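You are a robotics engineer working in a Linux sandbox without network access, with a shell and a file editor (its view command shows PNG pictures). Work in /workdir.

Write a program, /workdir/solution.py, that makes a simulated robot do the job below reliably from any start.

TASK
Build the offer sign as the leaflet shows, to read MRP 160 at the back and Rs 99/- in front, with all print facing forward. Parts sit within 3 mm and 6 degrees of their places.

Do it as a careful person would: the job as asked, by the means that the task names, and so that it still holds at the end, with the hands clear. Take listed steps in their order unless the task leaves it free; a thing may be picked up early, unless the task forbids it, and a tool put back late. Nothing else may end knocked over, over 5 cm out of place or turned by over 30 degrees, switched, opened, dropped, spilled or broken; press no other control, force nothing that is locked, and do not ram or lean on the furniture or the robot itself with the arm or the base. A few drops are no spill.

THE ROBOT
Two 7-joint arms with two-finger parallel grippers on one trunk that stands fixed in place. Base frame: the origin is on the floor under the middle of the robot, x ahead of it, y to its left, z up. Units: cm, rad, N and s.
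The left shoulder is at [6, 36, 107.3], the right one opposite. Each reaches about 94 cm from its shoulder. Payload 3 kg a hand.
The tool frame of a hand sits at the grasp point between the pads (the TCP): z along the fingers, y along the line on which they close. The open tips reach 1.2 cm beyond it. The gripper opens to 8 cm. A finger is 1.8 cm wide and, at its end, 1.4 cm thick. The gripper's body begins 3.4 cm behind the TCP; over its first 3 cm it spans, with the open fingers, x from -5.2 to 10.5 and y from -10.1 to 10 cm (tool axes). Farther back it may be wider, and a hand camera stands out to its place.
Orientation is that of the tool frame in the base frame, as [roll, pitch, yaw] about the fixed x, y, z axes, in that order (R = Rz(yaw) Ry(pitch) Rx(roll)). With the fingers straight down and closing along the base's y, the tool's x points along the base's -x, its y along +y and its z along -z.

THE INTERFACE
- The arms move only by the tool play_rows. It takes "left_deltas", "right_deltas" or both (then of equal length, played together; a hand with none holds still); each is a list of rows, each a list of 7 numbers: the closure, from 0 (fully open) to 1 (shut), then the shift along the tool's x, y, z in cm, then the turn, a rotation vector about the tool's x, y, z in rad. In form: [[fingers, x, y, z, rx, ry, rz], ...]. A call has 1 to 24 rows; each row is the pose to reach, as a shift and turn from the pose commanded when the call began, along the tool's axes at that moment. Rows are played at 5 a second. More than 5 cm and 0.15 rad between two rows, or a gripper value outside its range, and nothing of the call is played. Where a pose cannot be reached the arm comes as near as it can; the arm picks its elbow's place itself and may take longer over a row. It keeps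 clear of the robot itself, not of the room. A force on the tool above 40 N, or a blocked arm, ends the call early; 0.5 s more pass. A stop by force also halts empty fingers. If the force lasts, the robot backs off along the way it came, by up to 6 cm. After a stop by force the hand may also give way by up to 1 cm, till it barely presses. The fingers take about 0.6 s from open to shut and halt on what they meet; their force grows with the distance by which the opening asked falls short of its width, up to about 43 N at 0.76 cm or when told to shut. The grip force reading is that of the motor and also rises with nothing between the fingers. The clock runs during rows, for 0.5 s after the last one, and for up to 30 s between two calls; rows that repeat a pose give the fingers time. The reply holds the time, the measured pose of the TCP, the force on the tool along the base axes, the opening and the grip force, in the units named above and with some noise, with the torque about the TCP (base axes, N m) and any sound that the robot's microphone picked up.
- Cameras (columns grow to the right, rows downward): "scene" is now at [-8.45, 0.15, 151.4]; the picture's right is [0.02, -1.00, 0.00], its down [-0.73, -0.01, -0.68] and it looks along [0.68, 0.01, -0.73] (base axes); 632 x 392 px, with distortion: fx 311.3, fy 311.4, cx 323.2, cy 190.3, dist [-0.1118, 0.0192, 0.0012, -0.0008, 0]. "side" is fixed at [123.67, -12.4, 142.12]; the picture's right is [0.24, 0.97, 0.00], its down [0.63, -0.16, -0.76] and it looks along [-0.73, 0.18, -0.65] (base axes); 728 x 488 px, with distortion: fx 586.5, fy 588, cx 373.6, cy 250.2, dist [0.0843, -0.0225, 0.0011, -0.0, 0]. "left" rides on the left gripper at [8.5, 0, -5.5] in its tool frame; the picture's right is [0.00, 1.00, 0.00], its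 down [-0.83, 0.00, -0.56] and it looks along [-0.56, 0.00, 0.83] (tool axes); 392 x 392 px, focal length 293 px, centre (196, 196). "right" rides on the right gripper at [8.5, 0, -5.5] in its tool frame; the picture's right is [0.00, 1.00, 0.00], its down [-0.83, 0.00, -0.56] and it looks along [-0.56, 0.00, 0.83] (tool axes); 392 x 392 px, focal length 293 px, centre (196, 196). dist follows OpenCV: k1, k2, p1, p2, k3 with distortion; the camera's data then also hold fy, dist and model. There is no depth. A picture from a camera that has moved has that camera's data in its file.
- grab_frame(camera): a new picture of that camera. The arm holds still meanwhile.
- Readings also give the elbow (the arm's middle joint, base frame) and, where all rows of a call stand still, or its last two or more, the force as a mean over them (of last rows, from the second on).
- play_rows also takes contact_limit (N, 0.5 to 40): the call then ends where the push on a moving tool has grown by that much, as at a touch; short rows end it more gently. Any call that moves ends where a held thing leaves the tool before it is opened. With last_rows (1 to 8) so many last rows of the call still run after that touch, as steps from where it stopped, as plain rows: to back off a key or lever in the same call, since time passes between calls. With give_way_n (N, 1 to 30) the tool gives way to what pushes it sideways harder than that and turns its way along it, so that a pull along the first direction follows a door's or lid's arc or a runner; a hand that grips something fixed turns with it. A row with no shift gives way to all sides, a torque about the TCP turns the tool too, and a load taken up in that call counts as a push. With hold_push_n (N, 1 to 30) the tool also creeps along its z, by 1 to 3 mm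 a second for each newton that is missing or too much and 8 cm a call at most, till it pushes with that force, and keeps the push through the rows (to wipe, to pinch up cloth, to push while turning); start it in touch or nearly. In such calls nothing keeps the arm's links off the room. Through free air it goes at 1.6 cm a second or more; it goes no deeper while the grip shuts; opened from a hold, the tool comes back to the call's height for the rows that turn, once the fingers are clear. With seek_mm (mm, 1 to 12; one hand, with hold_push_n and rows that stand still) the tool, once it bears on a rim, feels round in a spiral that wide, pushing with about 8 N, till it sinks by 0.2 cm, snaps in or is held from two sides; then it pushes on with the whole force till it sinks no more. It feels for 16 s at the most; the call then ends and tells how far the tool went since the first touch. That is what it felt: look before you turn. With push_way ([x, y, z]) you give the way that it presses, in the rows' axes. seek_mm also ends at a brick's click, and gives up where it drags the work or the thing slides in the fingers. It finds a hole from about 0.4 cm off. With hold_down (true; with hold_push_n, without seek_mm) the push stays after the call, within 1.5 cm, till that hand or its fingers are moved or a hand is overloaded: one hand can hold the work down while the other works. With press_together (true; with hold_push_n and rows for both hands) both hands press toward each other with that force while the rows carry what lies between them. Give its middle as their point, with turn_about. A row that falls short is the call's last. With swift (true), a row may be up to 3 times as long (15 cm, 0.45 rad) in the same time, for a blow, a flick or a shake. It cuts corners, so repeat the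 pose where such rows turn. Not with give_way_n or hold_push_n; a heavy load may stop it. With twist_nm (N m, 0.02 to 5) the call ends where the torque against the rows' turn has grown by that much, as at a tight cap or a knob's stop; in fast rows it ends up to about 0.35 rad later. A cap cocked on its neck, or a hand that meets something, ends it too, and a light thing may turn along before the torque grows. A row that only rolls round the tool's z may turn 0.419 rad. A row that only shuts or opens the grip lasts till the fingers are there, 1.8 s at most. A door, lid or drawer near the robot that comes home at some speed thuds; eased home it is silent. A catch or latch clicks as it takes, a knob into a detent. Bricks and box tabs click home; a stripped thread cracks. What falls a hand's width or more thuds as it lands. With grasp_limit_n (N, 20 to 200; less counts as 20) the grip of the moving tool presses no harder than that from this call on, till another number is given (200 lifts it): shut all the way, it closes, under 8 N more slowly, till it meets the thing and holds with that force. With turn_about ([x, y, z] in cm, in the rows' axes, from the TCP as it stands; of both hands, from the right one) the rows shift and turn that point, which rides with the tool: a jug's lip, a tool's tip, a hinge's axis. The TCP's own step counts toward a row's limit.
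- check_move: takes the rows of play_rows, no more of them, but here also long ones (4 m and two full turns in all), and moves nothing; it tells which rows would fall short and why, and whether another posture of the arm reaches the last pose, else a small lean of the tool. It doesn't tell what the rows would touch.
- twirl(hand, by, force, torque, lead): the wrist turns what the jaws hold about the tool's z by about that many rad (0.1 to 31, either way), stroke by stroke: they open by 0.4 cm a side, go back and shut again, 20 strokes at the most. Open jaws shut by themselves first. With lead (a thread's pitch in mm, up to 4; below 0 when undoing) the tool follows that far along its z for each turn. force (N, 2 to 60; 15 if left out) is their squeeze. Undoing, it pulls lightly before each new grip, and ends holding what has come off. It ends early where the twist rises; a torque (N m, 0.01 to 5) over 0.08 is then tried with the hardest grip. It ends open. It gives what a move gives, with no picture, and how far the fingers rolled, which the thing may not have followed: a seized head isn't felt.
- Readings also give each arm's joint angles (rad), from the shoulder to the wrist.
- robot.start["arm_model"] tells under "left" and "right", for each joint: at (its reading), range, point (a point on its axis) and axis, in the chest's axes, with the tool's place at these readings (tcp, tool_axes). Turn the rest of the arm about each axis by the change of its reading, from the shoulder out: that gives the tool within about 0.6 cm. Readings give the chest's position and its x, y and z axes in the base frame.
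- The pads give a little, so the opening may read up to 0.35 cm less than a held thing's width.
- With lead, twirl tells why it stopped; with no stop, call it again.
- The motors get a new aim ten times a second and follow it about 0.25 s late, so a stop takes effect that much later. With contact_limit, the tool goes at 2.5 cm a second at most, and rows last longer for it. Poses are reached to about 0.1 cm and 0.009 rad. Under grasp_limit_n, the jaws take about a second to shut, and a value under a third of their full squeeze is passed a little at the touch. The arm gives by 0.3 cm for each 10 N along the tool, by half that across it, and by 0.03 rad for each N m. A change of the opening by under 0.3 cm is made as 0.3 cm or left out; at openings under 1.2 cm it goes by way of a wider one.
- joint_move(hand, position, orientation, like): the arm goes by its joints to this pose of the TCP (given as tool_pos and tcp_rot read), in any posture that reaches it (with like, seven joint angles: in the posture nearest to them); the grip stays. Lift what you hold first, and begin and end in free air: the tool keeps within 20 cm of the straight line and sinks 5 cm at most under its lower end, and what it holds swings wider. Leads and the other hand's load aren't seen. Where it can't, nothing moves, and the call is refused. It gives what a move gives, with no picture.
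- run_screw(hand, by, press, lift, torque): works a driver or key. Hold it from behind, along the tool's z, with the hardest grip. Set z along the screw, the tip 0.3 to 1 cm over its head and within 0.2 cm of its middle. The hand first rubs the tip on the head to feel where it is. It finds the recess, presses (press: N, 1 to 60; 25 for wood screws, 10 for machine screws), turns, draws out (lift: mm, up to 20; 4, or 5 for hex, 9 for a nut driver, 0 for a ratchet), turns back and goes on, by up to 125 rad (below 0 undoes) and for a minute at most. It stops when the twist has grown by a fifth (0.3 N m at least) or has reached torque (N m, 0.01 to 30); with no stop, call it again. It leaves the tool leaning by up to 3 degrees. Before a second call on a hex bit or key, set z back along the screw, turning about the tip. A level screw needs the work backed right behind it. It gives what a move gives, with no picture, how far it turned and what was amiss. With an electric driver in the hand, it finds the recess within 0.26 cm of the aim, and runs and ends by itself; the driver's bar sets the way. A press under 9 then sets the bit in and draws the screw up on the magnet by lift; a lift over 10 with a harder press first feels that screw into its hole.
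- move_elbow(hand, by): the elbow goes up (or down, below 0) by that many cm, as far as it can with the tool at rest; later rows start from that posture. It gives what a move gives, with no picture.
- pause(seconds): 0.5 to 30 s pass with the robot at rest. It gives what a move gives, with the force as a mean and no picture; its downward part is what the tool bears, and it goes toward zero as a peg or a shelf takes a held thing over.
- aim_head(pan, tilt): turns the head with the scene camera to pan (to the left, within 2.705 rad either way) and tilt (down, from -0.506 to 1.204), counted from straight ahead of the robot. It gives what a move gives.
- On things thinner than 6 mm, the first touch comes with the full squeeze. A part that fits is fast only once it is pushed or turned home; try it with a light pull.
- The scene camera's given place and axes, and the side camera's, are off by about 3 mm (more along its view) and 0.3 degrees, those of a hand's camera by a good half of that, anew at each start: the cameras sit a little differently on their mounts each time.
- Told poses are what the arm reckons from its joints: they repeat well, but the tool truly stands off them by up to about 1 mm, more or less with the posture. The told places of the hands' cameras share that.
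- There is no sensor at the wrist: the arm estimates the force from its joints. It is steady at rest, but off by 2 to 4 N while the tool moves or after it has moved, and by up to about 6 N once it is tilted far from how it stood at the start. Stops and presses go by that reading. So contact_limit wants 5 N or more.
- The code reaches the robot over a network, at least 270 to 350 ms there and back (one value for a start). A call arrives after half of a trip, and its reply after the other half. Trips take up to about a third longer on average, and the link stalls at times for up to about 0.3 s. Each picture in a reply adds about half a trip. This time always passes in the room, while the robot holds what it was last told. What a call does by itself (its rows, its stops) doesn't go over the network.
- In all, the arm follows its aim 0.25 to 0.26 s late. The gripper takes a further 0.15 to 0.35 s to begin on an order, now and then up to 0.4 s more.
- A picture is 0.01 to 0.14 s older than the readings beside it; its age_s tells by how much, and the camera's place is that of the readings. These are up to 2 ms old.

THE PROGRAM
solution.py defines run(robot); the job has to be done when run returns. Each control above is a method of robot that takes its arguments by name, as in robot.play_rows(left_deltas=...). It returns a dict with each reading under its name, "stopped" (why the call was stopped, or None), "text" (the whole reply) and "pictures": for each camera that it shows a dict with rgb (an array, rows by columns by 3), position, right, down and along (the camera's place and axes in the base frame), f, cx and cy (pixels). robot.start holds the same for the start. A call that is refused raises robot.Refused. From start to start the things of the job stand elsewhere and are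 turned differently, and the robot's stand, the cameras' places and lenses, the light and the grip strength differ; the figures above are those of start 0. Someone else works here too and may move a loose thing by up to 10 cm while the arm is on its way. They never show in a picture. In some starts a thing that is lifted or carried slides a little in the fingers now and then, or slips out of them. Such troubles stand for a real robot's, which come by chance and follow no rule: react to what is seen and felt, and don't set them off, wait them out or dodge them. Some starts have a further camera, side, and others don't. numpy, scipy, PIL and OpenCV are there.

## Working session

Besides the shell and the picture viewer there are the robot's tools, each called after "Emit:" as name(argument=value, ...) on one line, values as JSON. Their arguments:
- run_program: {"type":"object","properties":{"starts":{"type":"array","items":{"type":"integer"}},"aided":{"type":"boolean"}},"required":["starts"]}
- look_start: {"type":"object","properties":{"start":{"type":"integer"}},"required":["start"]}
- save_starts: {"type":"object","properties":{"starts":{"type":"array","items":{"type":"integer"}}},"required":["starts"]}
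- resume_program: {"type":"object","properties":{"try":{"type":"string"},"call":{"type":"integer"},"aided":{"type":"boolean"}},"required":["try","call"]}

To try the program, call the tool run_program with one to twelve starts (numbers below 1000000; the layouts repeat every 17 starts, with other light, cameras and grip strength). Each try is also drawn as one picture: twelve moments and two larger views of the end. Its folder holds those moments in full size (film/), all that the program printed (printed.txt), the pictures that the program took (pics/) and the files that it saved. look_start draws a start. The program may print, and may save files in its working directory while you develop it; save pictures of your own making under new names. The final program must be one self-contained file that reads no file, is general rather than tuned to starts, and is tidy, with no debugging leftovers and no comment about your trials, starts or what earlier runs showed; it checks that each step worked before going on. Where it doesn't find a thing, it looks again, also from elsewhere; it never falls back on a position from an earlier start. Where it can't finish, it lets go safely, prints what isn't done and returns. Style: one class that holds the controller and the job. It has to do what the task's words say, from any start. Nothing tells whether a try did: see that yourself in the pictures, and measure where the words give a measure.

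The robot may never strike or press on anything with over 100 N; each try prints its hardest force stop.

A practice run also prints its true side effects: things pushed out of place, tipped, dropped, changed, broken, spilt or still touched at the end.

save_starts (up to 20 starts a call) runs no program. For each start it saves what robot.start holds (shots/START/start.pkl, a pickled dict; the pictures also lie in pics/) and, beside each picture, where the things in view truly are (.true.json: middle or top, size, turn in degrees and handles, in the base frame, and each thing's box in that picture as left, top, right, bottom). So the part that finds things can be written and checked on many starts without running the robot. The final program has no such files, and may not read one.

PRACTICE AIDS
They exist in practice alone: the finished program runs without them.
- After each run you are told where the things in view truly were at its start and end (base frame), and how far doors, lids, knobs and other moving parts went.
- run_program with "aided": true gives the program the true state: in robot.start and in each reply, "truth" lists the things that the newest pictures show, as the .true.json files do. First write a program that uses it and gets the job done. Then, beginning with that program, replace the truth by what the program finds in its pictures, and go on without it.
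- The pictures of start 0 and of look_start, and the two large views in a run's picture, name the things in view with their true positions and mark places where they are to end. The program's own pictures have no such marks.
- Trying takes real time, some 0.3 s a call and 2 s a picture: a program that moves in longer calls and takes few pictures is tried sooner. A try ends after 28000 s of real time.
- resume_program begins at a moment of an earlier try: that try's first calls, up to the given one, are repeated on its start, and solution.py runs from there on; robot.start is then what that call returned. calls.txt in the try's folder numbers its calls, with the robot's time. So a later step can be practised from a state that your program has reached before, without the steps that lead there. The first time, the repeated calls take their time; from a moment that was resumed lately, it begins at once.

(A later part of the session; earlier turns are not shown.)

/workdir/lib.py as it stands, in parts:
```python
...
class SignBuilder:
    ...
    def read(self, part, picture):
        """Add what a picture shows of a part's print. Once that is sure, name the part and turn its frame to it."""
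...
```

```bash
cd /workdir && cp solution.py final_v2.py && ls runs/037_start87 && cat st.py | head -40; cat lg.sh; cat sm2.sh; grep -n -i "stop" runs/037_start87/calls.txt | head; head -5 runs/037_start87/calls.txt; cat runs/037_start87/printed.txt
```

```text
calls.txt
film
film.png
pics
printed.txt
solution.py
import re,sys,glob,numpy as np
for f in [f for p in sys.argv[1:] for f in sorted(glob.glob('runs/%s*/log.txt'%p))]:
    L=open(f).read().splitlines(); s=''
    for l in L:
        t=l.split()[0]
        if ' blocked ' in l: s+=' B'+t
        m=re.search(r'inserted \[(.*?)\]',l)
        if m and float(m.group(1).split()[2])>0.75: s+=' I'+t
        m=re.search(r'hold (\S*) q\[(.*?)\] moved \[(.*?)\]\[(.*?)\]',l)
        if m and (np.linalg.norm(np.array(m.group(3).split(),float))>.25 or np.linalg.norm(np.array(m.group(4).split(),float))>2.5 or not m.group(2)): s+=' H'+t
        if 'SETBACK' in l: s+='\n    '+re.sub(' +',' ',l)[:110]
        if 'passed its limit' in l: s+=' F'+t
    q=[float(m.group(1)) for m in (re.search(r'(?:confirm|sits) .*?q\[([\d.]+)\]',l) for l in L) if m]
    print(f[5:-8],'end',L[-1].split()[0],'moves',sum('MOVE' in l for l in L),'minq %.2f'%min(q),s)
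#!/bin/bash
# lg.sh RUN t0 t1 : detailed log between two times
awk -v a=$2 -v b=$3 '$1>=a && $1<=b' runs/$1*/log.txt | grep -vE ' cand ' | sed -E "s/'push_way[^}]*//; s/ +/ /g; s/q\[[-0-9. ]{25,}\] e-?[0-9]+//; s/stopped in row/STOP/; s/\{'contact_limit': ([0-9]+)\}/c\1/; s/the force on the tool changed.*/touch/; s/ \. play//; s/ \. picture/ pic/" | cut -c1-${4:-150}
#!/bin/bash
for d in runs/$1*; do echo "== $d $(grep -c MOVE $d/log.txt) moves"; grep -E 'SETBACK|DROP|ODD|TRUE|END' $d/log.txt | sed -E 's/ +/ /g; s/ err .*//; s/<-.*\///' | cut -c1-${2:-100} | uniq -f2; done
1 1.1 s play_rows
2 4.5 s play_rows
3 5.9 s play_rows
4 9.3 s play_rows
5 10.8 s aim_head
Setback: the base is not where it should be.
The sign is built.
```

View /workdir/runs/037_start87/film.png

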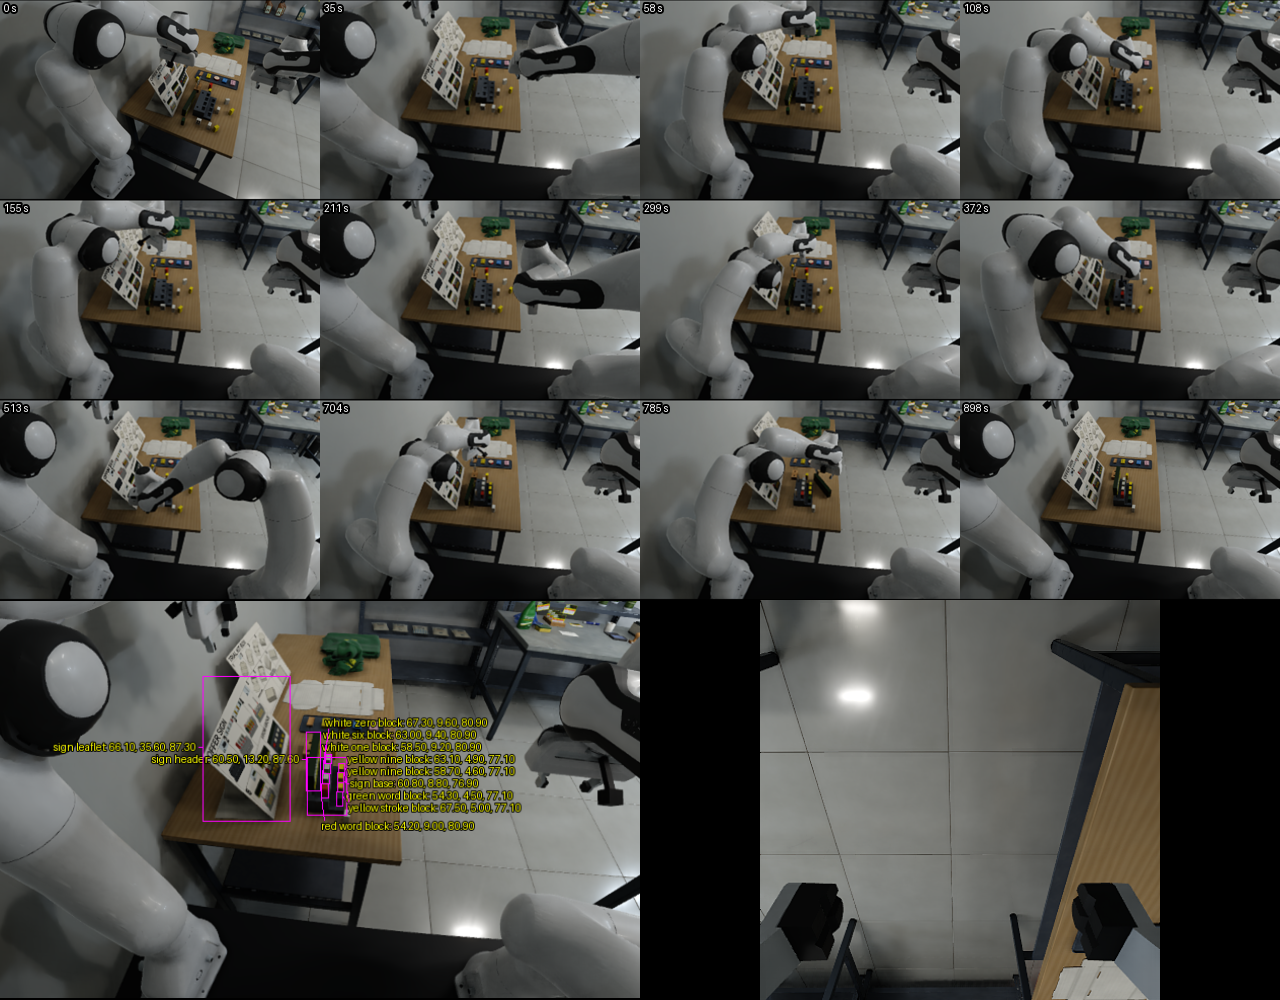

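```bash
cd /workdir && cat > chk.py <<'EOF'
import re,sys,numpy as np
txt=open(sys.argv[1]).read()
for blk in txt.strip().split('\n'):
    n,rest=blk.split(':',1)
    items=[(m[0].strip(),np.array([float(v) for v in m[1].split(',')]),float(m[2])) for m in re.findall(r'([a-z ]+) middle \[(.*?)\], turned (-?[\d.]+)',rest)]
    b=[i for i in items if i[0]=='sign base'][0]
    a=np.radians(b[2]);R=np.array([[np.cos(a),np.sin(a),0],[-np.sin(a),np.cos(a),0],[0,0,1]])
    want={'red word block':[(-6.6,.45,4)],'white one block':[(-2.2,.45,4)],'white six block':[(2.2,.45,4)],'white zero block':[(6.6,.45,4)],'green word block':[(-6.6,-4.15,.2)],'yellow nine block':[(-2.2,-4.15,.2),(2.2,-4.15,.2)],'yellow stroke block':[(6.6,-4.15,.2)],'sign post':[(-7,4.25,4.6),(7,4.25,4.6)],'sign header':[(0,4.25,10.7)]}
    worst=0;wa=0;c=0
    for k,p,t in items:
        if k in want:
            l=R@(p-b[1]);d=min(np.linalg.norm(l-np.array(w)) for w in want[k]);worst=max(worst,d);c+=1
            if k!='sign post': wa=max(wa,abs((t-b[2]+180)%360-180))
    print(n,c,'parts, worst mm %.1f'%(worst*10),'deg',wa)
EOF
cat > ends37.txt <<'EOF'
82: sign base middle [62.8, 7.1, 76.9], turned 0.0 degrees; red word block middle [56.2, 7.6, 80.9], turned 0.0 degrees; white one block middle [60.6, 7.6, 80.9], turned 0.0 degrees; white six block middle [65.0, 7.6, 80.9], turned 0.0 degrees; white zero block middle [69.4, 7.6, 80.9], turned 0.0 degrees; green word block middle [56.2, 3.0, 77.1], turned 0.0 degrees; yellow nine block middle [60.6, 3.0, 77.1], turned 0.0 degrees; yellow nine block middle [65.0, 3.0, 77.1], turned 0.0 degrees; yellow stroke block middle [69.4, 3.0, 77.1], turned 0.0 degrees; sign post middle [55.8, 11.4, 81.5], turned -164.0 degrees; sign post middle [69.8, 11.4, 81.5], turned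 -178.0 degrees; sign header middle [62.7, 11.5, 87.6], turned 0.0 degrees
83: sign base middle [63.4, 7.5, 76.9], turned 176.0 degrees; red word block middle [70.0, 6.6, 80.9], turned 176.0 degrees; white one block middle [65.5, 6.9, 80.9], turned 176.0 degrees; white six block middle [61.2, 7.2, 80.9], turned 176.0 degrees; white zero block middle [56.8, 7.5, 80.9], turned 176.0 degrees; green word block middle [70.3, 11.1, 77.1], turned 175.0 degrees; yellow nine block middle [61.5, 11.8, 77.1], turned 176.0 degrees; yellow nine block middle [65.9, 11.5, 77.1], turned 175.0 degrees; yellow stroke block middle [57.1, 12.1, 77.1], turned 176.0 degrees; sign post middle [70.1, 2.8, 81.5], turned 11.0 degrees; sign post middle [56.1, 3.8, 81.5], turned 25.0 degrees; sign header middle [63.2, 3.3, 87.6], turned 176.0 degrees
84: sign base middle [63.2, 2.6, 76.9], turned -4.0 degrees; red word block middle [56.7, 3.6, 80.9], turned -4.0 degrees; white one block middle [61.1, 3.3, 80.9], turned -4.0 degrees; white six block middle [65.4, 3.0, 80.9], turned -4.0 degrees; white zero block middle [69.8, 2.6, 80.9], turned -4.0 degrees; green word block middle [56.3, -1.0, 77.1], turned -4.0 degrees; yellow nine block middle [60.7, -1.3, 77.1], turned -4.0 degrees; yellow nine block middle [65.1, -1.6, 77.1], turned -4.0 degrees; yellow stroke block middle [69.5, -1.9, 77.1], turned -4.0 degrees; sign post middle [56.5, 7.4, 81.5], turned -160.0 degrees; sign post middle [70.5, 6.4, 81.5], turned 174.0 degrees; sign header middle [63.5, 7.0, 87.6], turned -4.0 degrees
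85: sign base middle [62.2, 2.1, 76.9], turned -57.0 degrees; red word block middle [59.1, 7.9, 80.9], turned -57.0 degrees; white one block middle [61.5, 4.2, 80.9], turned -57.0 degrees; white six block middle [63.8, 0.4, 80.9], turned -57.0 degrees; white zero block middle [66.2, -3.3, 80.9], turned -57.0 degrees; green word block middle [55.3, 5.4, 77.1], turned -57.0 degrees; yellow nine block middle [59.9, -2.0, 77.1], turned -57.0 degrees; yellow nine block middle [57.6, 1.6, 77.1], turned -57.0 degrees; yellow stroke block middle [62.4, -5.7, 77.1], turned -57.0 degrees; sign post middle [62.0, 10.3, 81.5], turned 154.0 degrees; sign post middle [69.6, -1.5, 81.5], turned 122.0 degrees; sign header middle [65.8, 4.4, 87.6], turned -58.0 degrees
86: sign base middle [50.2, 6.0, 76.9], turned -107.0 degrees; red word block middle [52.6, 12.2, 80.9], turned -107.0 degrees; white one block middle [51.3, 7.9, 80.9], turned -107.0 degrees; white six block middle [49.9, 3.8, 80.9], turned -107.0 degrees; white zero block middle [48.6, -0.4, 80.9], turned -108.0 degrees; green word block middle [48.3, 13.5, 77.1], turned -107.0 degrees; yellow nine block middle [45.6, 5.2, 77.1], turned -107.0 degrees; yellow nine block middle [46.9, 9.3, 77.1], turned -108.0 degrees; yellow stroke block middle [44.3, 1.0, 77.1], turned -107.0 degrees; sign post middle [52.1, -1.9, 81.5], turned 87.0 degrees; sign post middle [56.3, 11.4, 81.5], turned 125.0 degrees; sign header middle [54.3, 4.8, 87.6], turned -108.0 degrees
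87: sign base middle [60.8, 8.8, 76.9], turned 2.0 degrees; red word block middle [54.2, 9.0, 80.9], turned 2.0 degrees; white one block middle [58.5, 9.2, 80.9], turned 2.0 degrees; white six block middle [63.0, 9.4, 80.9], turned 2.0 degrees; white zero block middle [67.3, 9.6, 80.9], turned 2.0 degrees; green word block middle [54.3, 4.5, 77.1], turned 2.0 degrees; yellow nine block middle [58.7, 4.6, 77.1], turned 2.0 degrees; yellow nine block middle [63.1, 4.9, 77.1], turned 3.0 degrees; yellow stroke block middle [67.5, 5.0, 77.1], turned 2.0 degrees; sign post middle [53.6, 12.9, 81.5], turned 16.0 degrees; sign post middle [67.6, 13.4, 81.5], turned 89.0 degrees; sign header middle [60.5, 13.2, 87.6], turned 2.0 degrees
88: sign base middle [61.9, 7.6, 76.9], turned -4.0 degrees; red word block middle [55.3, 8.5, 80.9], turned -4.0 degrees; white one block middle [59.7, 8.3, 80.9], turned -4.0 degrees; white six block middle [64.1, 8.0, 80.9], turned -4.0 degrees; white zero block middle [68.5, 7.7, 80.9], turned -4.0 degrees; green word block middle [55.1, 4.0, 77.1], turned -4.0 degrees; yellow nine block middle [59.5, 3.7, 77.1], turned -4.0 degrees; yellow nine block middle [63.9, 3.4, 77.1], turned -4.0 degrees; yellow stroke block middle [68.3, 3.1, 77.1], turned -4.0 degrees; sign post middle [55.2, 12.4, 81.5], turned -1.0 degrees; sign post middle [69.2, 11.5, 81.5], turned -6.0 degrees; sign header middle [62.3, 11.9, 87.6], turned -4.0 degrees
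89: sign base middle [63.6, 2.4, 76.9], turned -2.0 degrees; red word block middle [57.0, 3.1, 80.9], turned -2.0 degrees; white one block middle [61.4, 2.9, 80.9], turned -2.0 degrees; white six block middle [65.8, 2.7, 80.9], turned -2.0 degrees; white zero block middle [70.2, 2.6, 80.9], turned -2.0 degrees; green word block middle [56.8, -1.5, 77.1], turned -2.0 degrees; yellow nine block middle [61.2, -1.7, 77.1], turned -2.0 degrees; yellow nine block middle [65.7, -1.8, 77.1], turned -2.0 degrees; yellow stroke block middle [70.0, -2.0, 77.1], turned -2.0 degrees; sign post middle [70.7, 6.4, 81.5], turned 29.0 degrees; sign post middle [56.7, 6.9, 81.5], turned -153.0 degrees; sign header middle [63.7, 6.7, 87.6], turned -1.0 degrees
90: sign base middle [62.4, 5.8, 76.9], turned -6.0 degrees; red word block middle [55.9, 7.0, 80.9], turned -6.0 degrees; white one block middle [60.4, 6.6, 80.9], turned -6.0 degrees; white six block middle [64.6, 6.1, 80.9], turned -6.0 degrees; white zero block middle [69.0, 5.6, 80.9], turned -6.0 degrees; green word block middle [55.5, 2.4, 77.1], turned -5.0 degrees; yellow nine block middle [64.2, 1.5, 77.1], turned -6.0 degrees; yellow nine block middle [59.8, 1.9, 77.1], turned -6.0 degrees; yellow stroke block middle [68.6, 1.1, 77.1], turned -6.0 degrees; sign post middle [55.9, 10.8, 81.5], turned 100.0 degrees; sign post middle [69.9, 9.4, 81.5], turned 54.0 degrees; sign header middle [63.0, 10.2, 87.6], turned -6.0 degrees
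91: sign base middle [57.7, 7.1, 76.9], turned 0.0 degrees; red word block middle [51.1, 7.6, 80.9], turned 0.0 degrees; white one block middle [55.6, 7.6, 80.9], turned 0.0 degrees; white six block middle [60.0, 7.6, 80.9], turned 0.0 degrees; white zero block middle [64.3, 7.6, 80.9], turned 0.0 degrees; green word block middle [51.2, 3.1, 77.1], turned 0.0 degrees; yellow nine block middle [55.6, 3.0, 77.1], turned 0.0 degrees; yellow nine block middle [59.9, 3.0, 77.1], turned 0.0 degrees; yellow stroke block middle [64.4, 3.0, 77.1], turned 0.0 degrees; sign post middle [64.7, 11.4, 81.5], turned -94.0 degrees; sign post middle [50.8, 11.4, 81.5], turned -91.0 degrees; sign header middle [57.8, 11.4, 87.6], turned 0.0 degrees
92: sign base middle [62.2, 2.6, 76.9], turned -1.0 degrees; red word block middle [55.6, 3.2, 80.9], turned -1.0 degrees; white one block middle [60.0, 3.1, 80.9], turned 0.0 degrees; white six block middle [64.4, 3.0, 80.9], turned -1.0 degrees; white zero block middle [68.8, 3.0, 80.9], turned -1.0 degrees; green word block middle [55.6, -1.4, 77.1], turned -1.0 degrees; yellow nine block middle [64.4, -1.6, 77.1], turned -1.0 degrees; yellow nine block middle [60.0, -1.5, 77.1], turned -1.0 degrees; yellow stroke block middle [68.8, -1.6, 77.1], turned -1.0 degrees; sign post middle [55.3, 7.0, 81.5], turned 16.0 degrees; sign post middle [69.2, 6.8, 81.5], turned 0.0 degrees; sign header middle [62.3, 6.8, 87.6], turned -1.0 degrees
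93: sign base middle [57.3, 2.7, 76.9], turned 0.0 degrees; red word block middle [50.7, 3.2, 80.9], turned 0.0 degrees; white one block middle [55.0, 3.2, 80.9], turned -1.0 degrees; white six block middle [59.5, 3.2, 80.9], turned 0.0 degrees; white zero block middle [63.9, 3.1, 80.9], turned -1.0 degrees; green word block middle [50.7, -1.3, 77.1], turned 0.0 degrees; yellow nine block middle [59.4, -1.4, 77.1], turned 0.0 degrees; yellow nine block middle [55.0, -1.4, 77.1], turned 0.0 degrees; yellow stroke block middle [63.8, -1.5, 77.1], turned -1.0 degrees; sign post middle [50.3, 7.0, 81.5], turned -158.0 degrees; sign post middle [64.3, 7.0, 81.5], turned 70.0 degrees; sign header middle [57.3, 7.0, 87.6], turned -1.0 degrees
EOF
python chk.py ends37.txt; cat mk.sh; cat src/z_dev.py | head -120; ls runs/037_start87/pics | head -3;  ls runs/037_start87/pics | wc -l
```

```text
82 11 parts, worst mm 1.8 deg 0
83 11 parts, worst mm 1.0 deg 1.0
84 11 parts, worst mm 1.6 deg 0
85 11 parts, worst mm 1.8 deg 1.0
86 11 parts, worst mm 1.4 deg 1.0
87 11 parts, worst mm 2.2 deg 1.0
88 11 parts, worst mm 1.5 deg 0
89 11 parts, worst mm 0.7 deg 1.0
90 11 parts, worst mm 2.3 deg 1.0
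91 11 parts, worst mm 1.8 deg 0
92 11 parts, worst mm 1.0 deg 1.0
93 11 parts, worst mm 1.5 deg 1.0
#!/bin/bash
# mk.sh DROPS KINDS CHANCE SKIP : dev solution with injected drops
python build.py sol && sed -i "s/^DROPS = 0/DROPS = ${1:-0}/; s/^DROP_KINDS = .*/DROP_KINDS = '${2:-block post header}'.split()/; s/^DROP_CHANCE = .*/DROP_CHANCE = ${3:-0.3}/; s/^SKIP = 0/SKIP = ${4:-0}/; s/^MOVED = .*/MOVED = '${5:-}'/" solution.py


import pickle, time, traceback
DEV = SimpleNamespace(truth={}, log=None, t=0, meta=[], B=None, n=0)
NAMES = {'1': 'one', '6': 'six', '0': 'zero', '8': 'eight', '9': 'nine', '5': 'five', '/-': 'stroke', 'MRP': 'red', 'Rs': 'green word', 'BLEACH': 'header', 'post': 'sign post'}


def say(*args):
    if DEV.log:
        print('%6.1f' % DEV.t, *args, file=DEV.log, flush=True)


def fmt(v, n=2):
    return '[' + ' '.join('%.*f' % (n, x) for x in np.ravel(v)) + ']'


def versus(item):
    name = NAMES.get(item.label) or {'base': 'sign base', 'holder': 'holder', 'leaflet': 'leaflet'}.get(item.kind) or item.colour
    ts = [t for t in DEV.truth if name in t['name'] and (item.kind != 'post' or 'holder' not in t['name'])]
    if not ts:
        return ''
    t = min(ts, key=lambda t: length(np.array(t['centre']) - item.pose[:3, 3]))
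    return 'err %s yaw %.1f tilt %.1f/%s' % (fmt(item.pose[:3, 3] - t['centre']), (np.degrees(yaw_of(item.pose)) - t['yaw'] + 180) % 360 - 180, np.degrees(np.arccos(np.clip(item.pose[2, 2], -1, 1))), t['tilt'])


def change(a, b):
    return fmt(a[:3, 3] - b[:3, 3]) + fmt(np.degrees(turn_of(a @ inverse(b))), 1)


def trace(kind, *a):
    if not DEV.log:
        return
    if kind in ('play', 'joint_move'):
        hand, n, options, st = a
        DEV.t = st['t']
        say('  .', kind, hand[0], n, options or '', fmt(st[hand + '_tool_pos']), 'o%.2f g%.0f' % (st[hand + '_opening'], st[hand + '_grasp_force']), 'F' + fmt(st[hand + '_wrist_force'], 0), 'q' + fmt(st[hand + '_joint angles'], 1), 'e%.0f' % st[hand + '_elbow'][1], (st['stopped'] or '')[:70], st.get('heard') or '')
    elif kind == 'candidate':
        say('  . cand', a[0].kind, a[0].colour, fmt(a[0].pose[:3, 3], 1), 's%.2f q%.2f' % a[1:3])
    elif kind in ('confirm', 'hold', 'base', 'sits'):
        say(' ', kind, a[0].label or '', 'q' + fmt(a[1] if np.size(a[1]) < 4 else [a[1][0], max(a[1]), len(a[1])]), 'moved', change(a[0].pose, a[2]), versus(a[0]))
    elif kind == 'survey':
        B = a[0]
        say('SURVEY table %.2f' % B.table, *(h + change(B.mounts[h], np.eye(4)) for h in HANDS))
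        for item in B.things():
            say('   ', item.kind, item.colour or '', item.label, fmt(item.pose[:3, 3], 1), versus(item))
            if item.pose[2, 2] < .99 or not item.label and item.colour: say('ODD', item.kind, item.colour, item.label, fmt(item.pose[:3, 3], 1), 'up' + fmt(item.pose[2, :3]), versus(item).split('yaw')[0])
        for t in DEV.truth:
            if t['tilt'] > 5 and 'leaflet' not in t['name'] and not any(length(i.pose[:3, 3] - t['centre']) < 0.3 for i in B.parts): say('TRUE', t['name'], t['centre'], t['tilt'])
    elif kind == 'move':
        m = a[0]
        if m.grasp is None:
            return say('MOVE SLIDE', m.part.label, m.hand, fmt(m.goal[:3, 3] - m.part.pose[:3, 3], 1), m.bearing, 'cost %.1f' % m.cost)
        say('MOVE', m.part.label, m.hand, 'to slot' if m.slot else 'to table ' + fmt(m.goal[:3, 3], 1), 'w%.1f/%.1f cost %.1f' % (m.width, getattr(m, 'room', 0), m.cost), 'lean %.0f->%.0f' % tuple(np.degrees(np.arccos(np.clip(-(p @ m.grasp)[2, 2], -1, 1))) for p in (m.part.pose, m.goal)))
    elif kind == 'setback':
        say('SETBACK', a[0], '<-', '/'.join(f.name for f in traceback.extract_tb(a[0].__traceback__)[2:] if f.name not in ('carry_out', 'follow', 'play')))
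        snapshot()
    else:
        say(' ', kind, *(fmt(x) if not isinstance(x, str) else x for x in a))


def keep(picture, reply, builder):
    if reply.get('truth'):
        names = {t['name'] for t in reply['truth']}
        DEV.truth = reply['truth'] + [t for t in DEV.truth if t['name'] not in names]
    data = {k: v for k, v in reply['pictures'][picture.camera].items() if k != 'rgb'}
    held = builder.held and (builder.held.part.kind, builder.held.part.colour, builder.held.pose)
    DEV.meta.append(dict(data, camera=picture.camera, pose=picture.pose, fingers=picture.fingers, truth=reply.get('truth'), held=held, t=DEV.t,
                         tool=picture.tool if picture.camera in HANDS else None, told=builder.tool(picture.camera) if picture.camera in HANDS else None,
                         things=[(i.kind, i.colour, i.label, i.pose) for i in builder.things()]))
    say('  . picture', len(DEV.meta) - 1)
    return picture


def snapshot():
    pickle.dump(DEV.meta, open('meta.pkl', 'wb'))


DROPS = 0
DROP_KINDS = ('block', 'post', 'header')
DROP_CHANCE = 0.3
SKIP = 0
MOVED = ''


class Clumsy(SignBuilder):
    left = None

    fooled = False

    def survey(self, offset):
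        super().survey(offset)
        if MOVED and not self.fooled:
            self.fooled, random = True, np.random.default_rng(int(1000 * abs(self.robot.start['right_tool_pos'][0] + self.robot.start['left_tool_pos'][1])))
            kind = random.choice(MOVED.split())
            items = [item for item in self.things() if item.kind == kind or kind == 'holder' and item.kind == 'post']
            items = [items[random.integers(len(items))]] if kind == 'block' else items
            for _ in range(300):
                angle, centre = random.uniform(0, 7), frame(items[0].pose[:3, 3])
                change = frame(random.uniform(3, 10) * np.array([np.cos(angle), np.sin(angle), 0])) @ centre @ frame(turn=random.normal() * 0.1 * UP) @ inverse(centre)
                boxes = [(change @ pose, half) for pose, half in boxes_of(items)]
                if gap_between(boxes, self.boxes_but(*items)) > 1 and min(map_value(self.inside, carry(pose, CORNERS * half)).min() for pose, half in boxes) > 1:
                    for item in items:
                        item.pose = change @ item.pose
                    say('DROP moved', kind, items[0].label, fmt((change @ centre - centre)[:3, 3], 1))
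                    break

    def put(self, move):
        if self.left is None:
            self.left, self.random = DROPS, np.random.default_rng(int(1000 * abs(self.robot.start['right_tool_pos'][0] + self.robot.start['left_tool_pos'][1])))
        if self.left and 'front' in DROP_KINDS and any(move.slot is s for s in self.slots[5:8]) and self.random.random() < DROP_CHANCE:
            r = self.random
            goal = over_goal(move) @ frame((r.normal() * 0.25, 0.45 + r.normal() * 0.15, -1.3), (-r.uniform(0.1, 0.35), r.normal() * 0.15, r.normal() * 0.03)) @ inverse(self.held.pose)
            for _ in range(18):
                if swept_gaps(goal[None], HAND_BOXES + finger_boxes(self.held.width + 0.5), self.boxes_but(move.part))[0] > 0.2:
                    break
                goal = shifted(goal, 0.3 * UP)
            if self.way_to(move.hand, shifted(goal, 2 * UP), 0.0):
                self.left -= 1
                self.travel(move.hand, shifted(goal, 2 * UP))
                self.touch(move.hand, goal, 0.5, 8)
000_left.json
000_left.png
000_right.json
278
```

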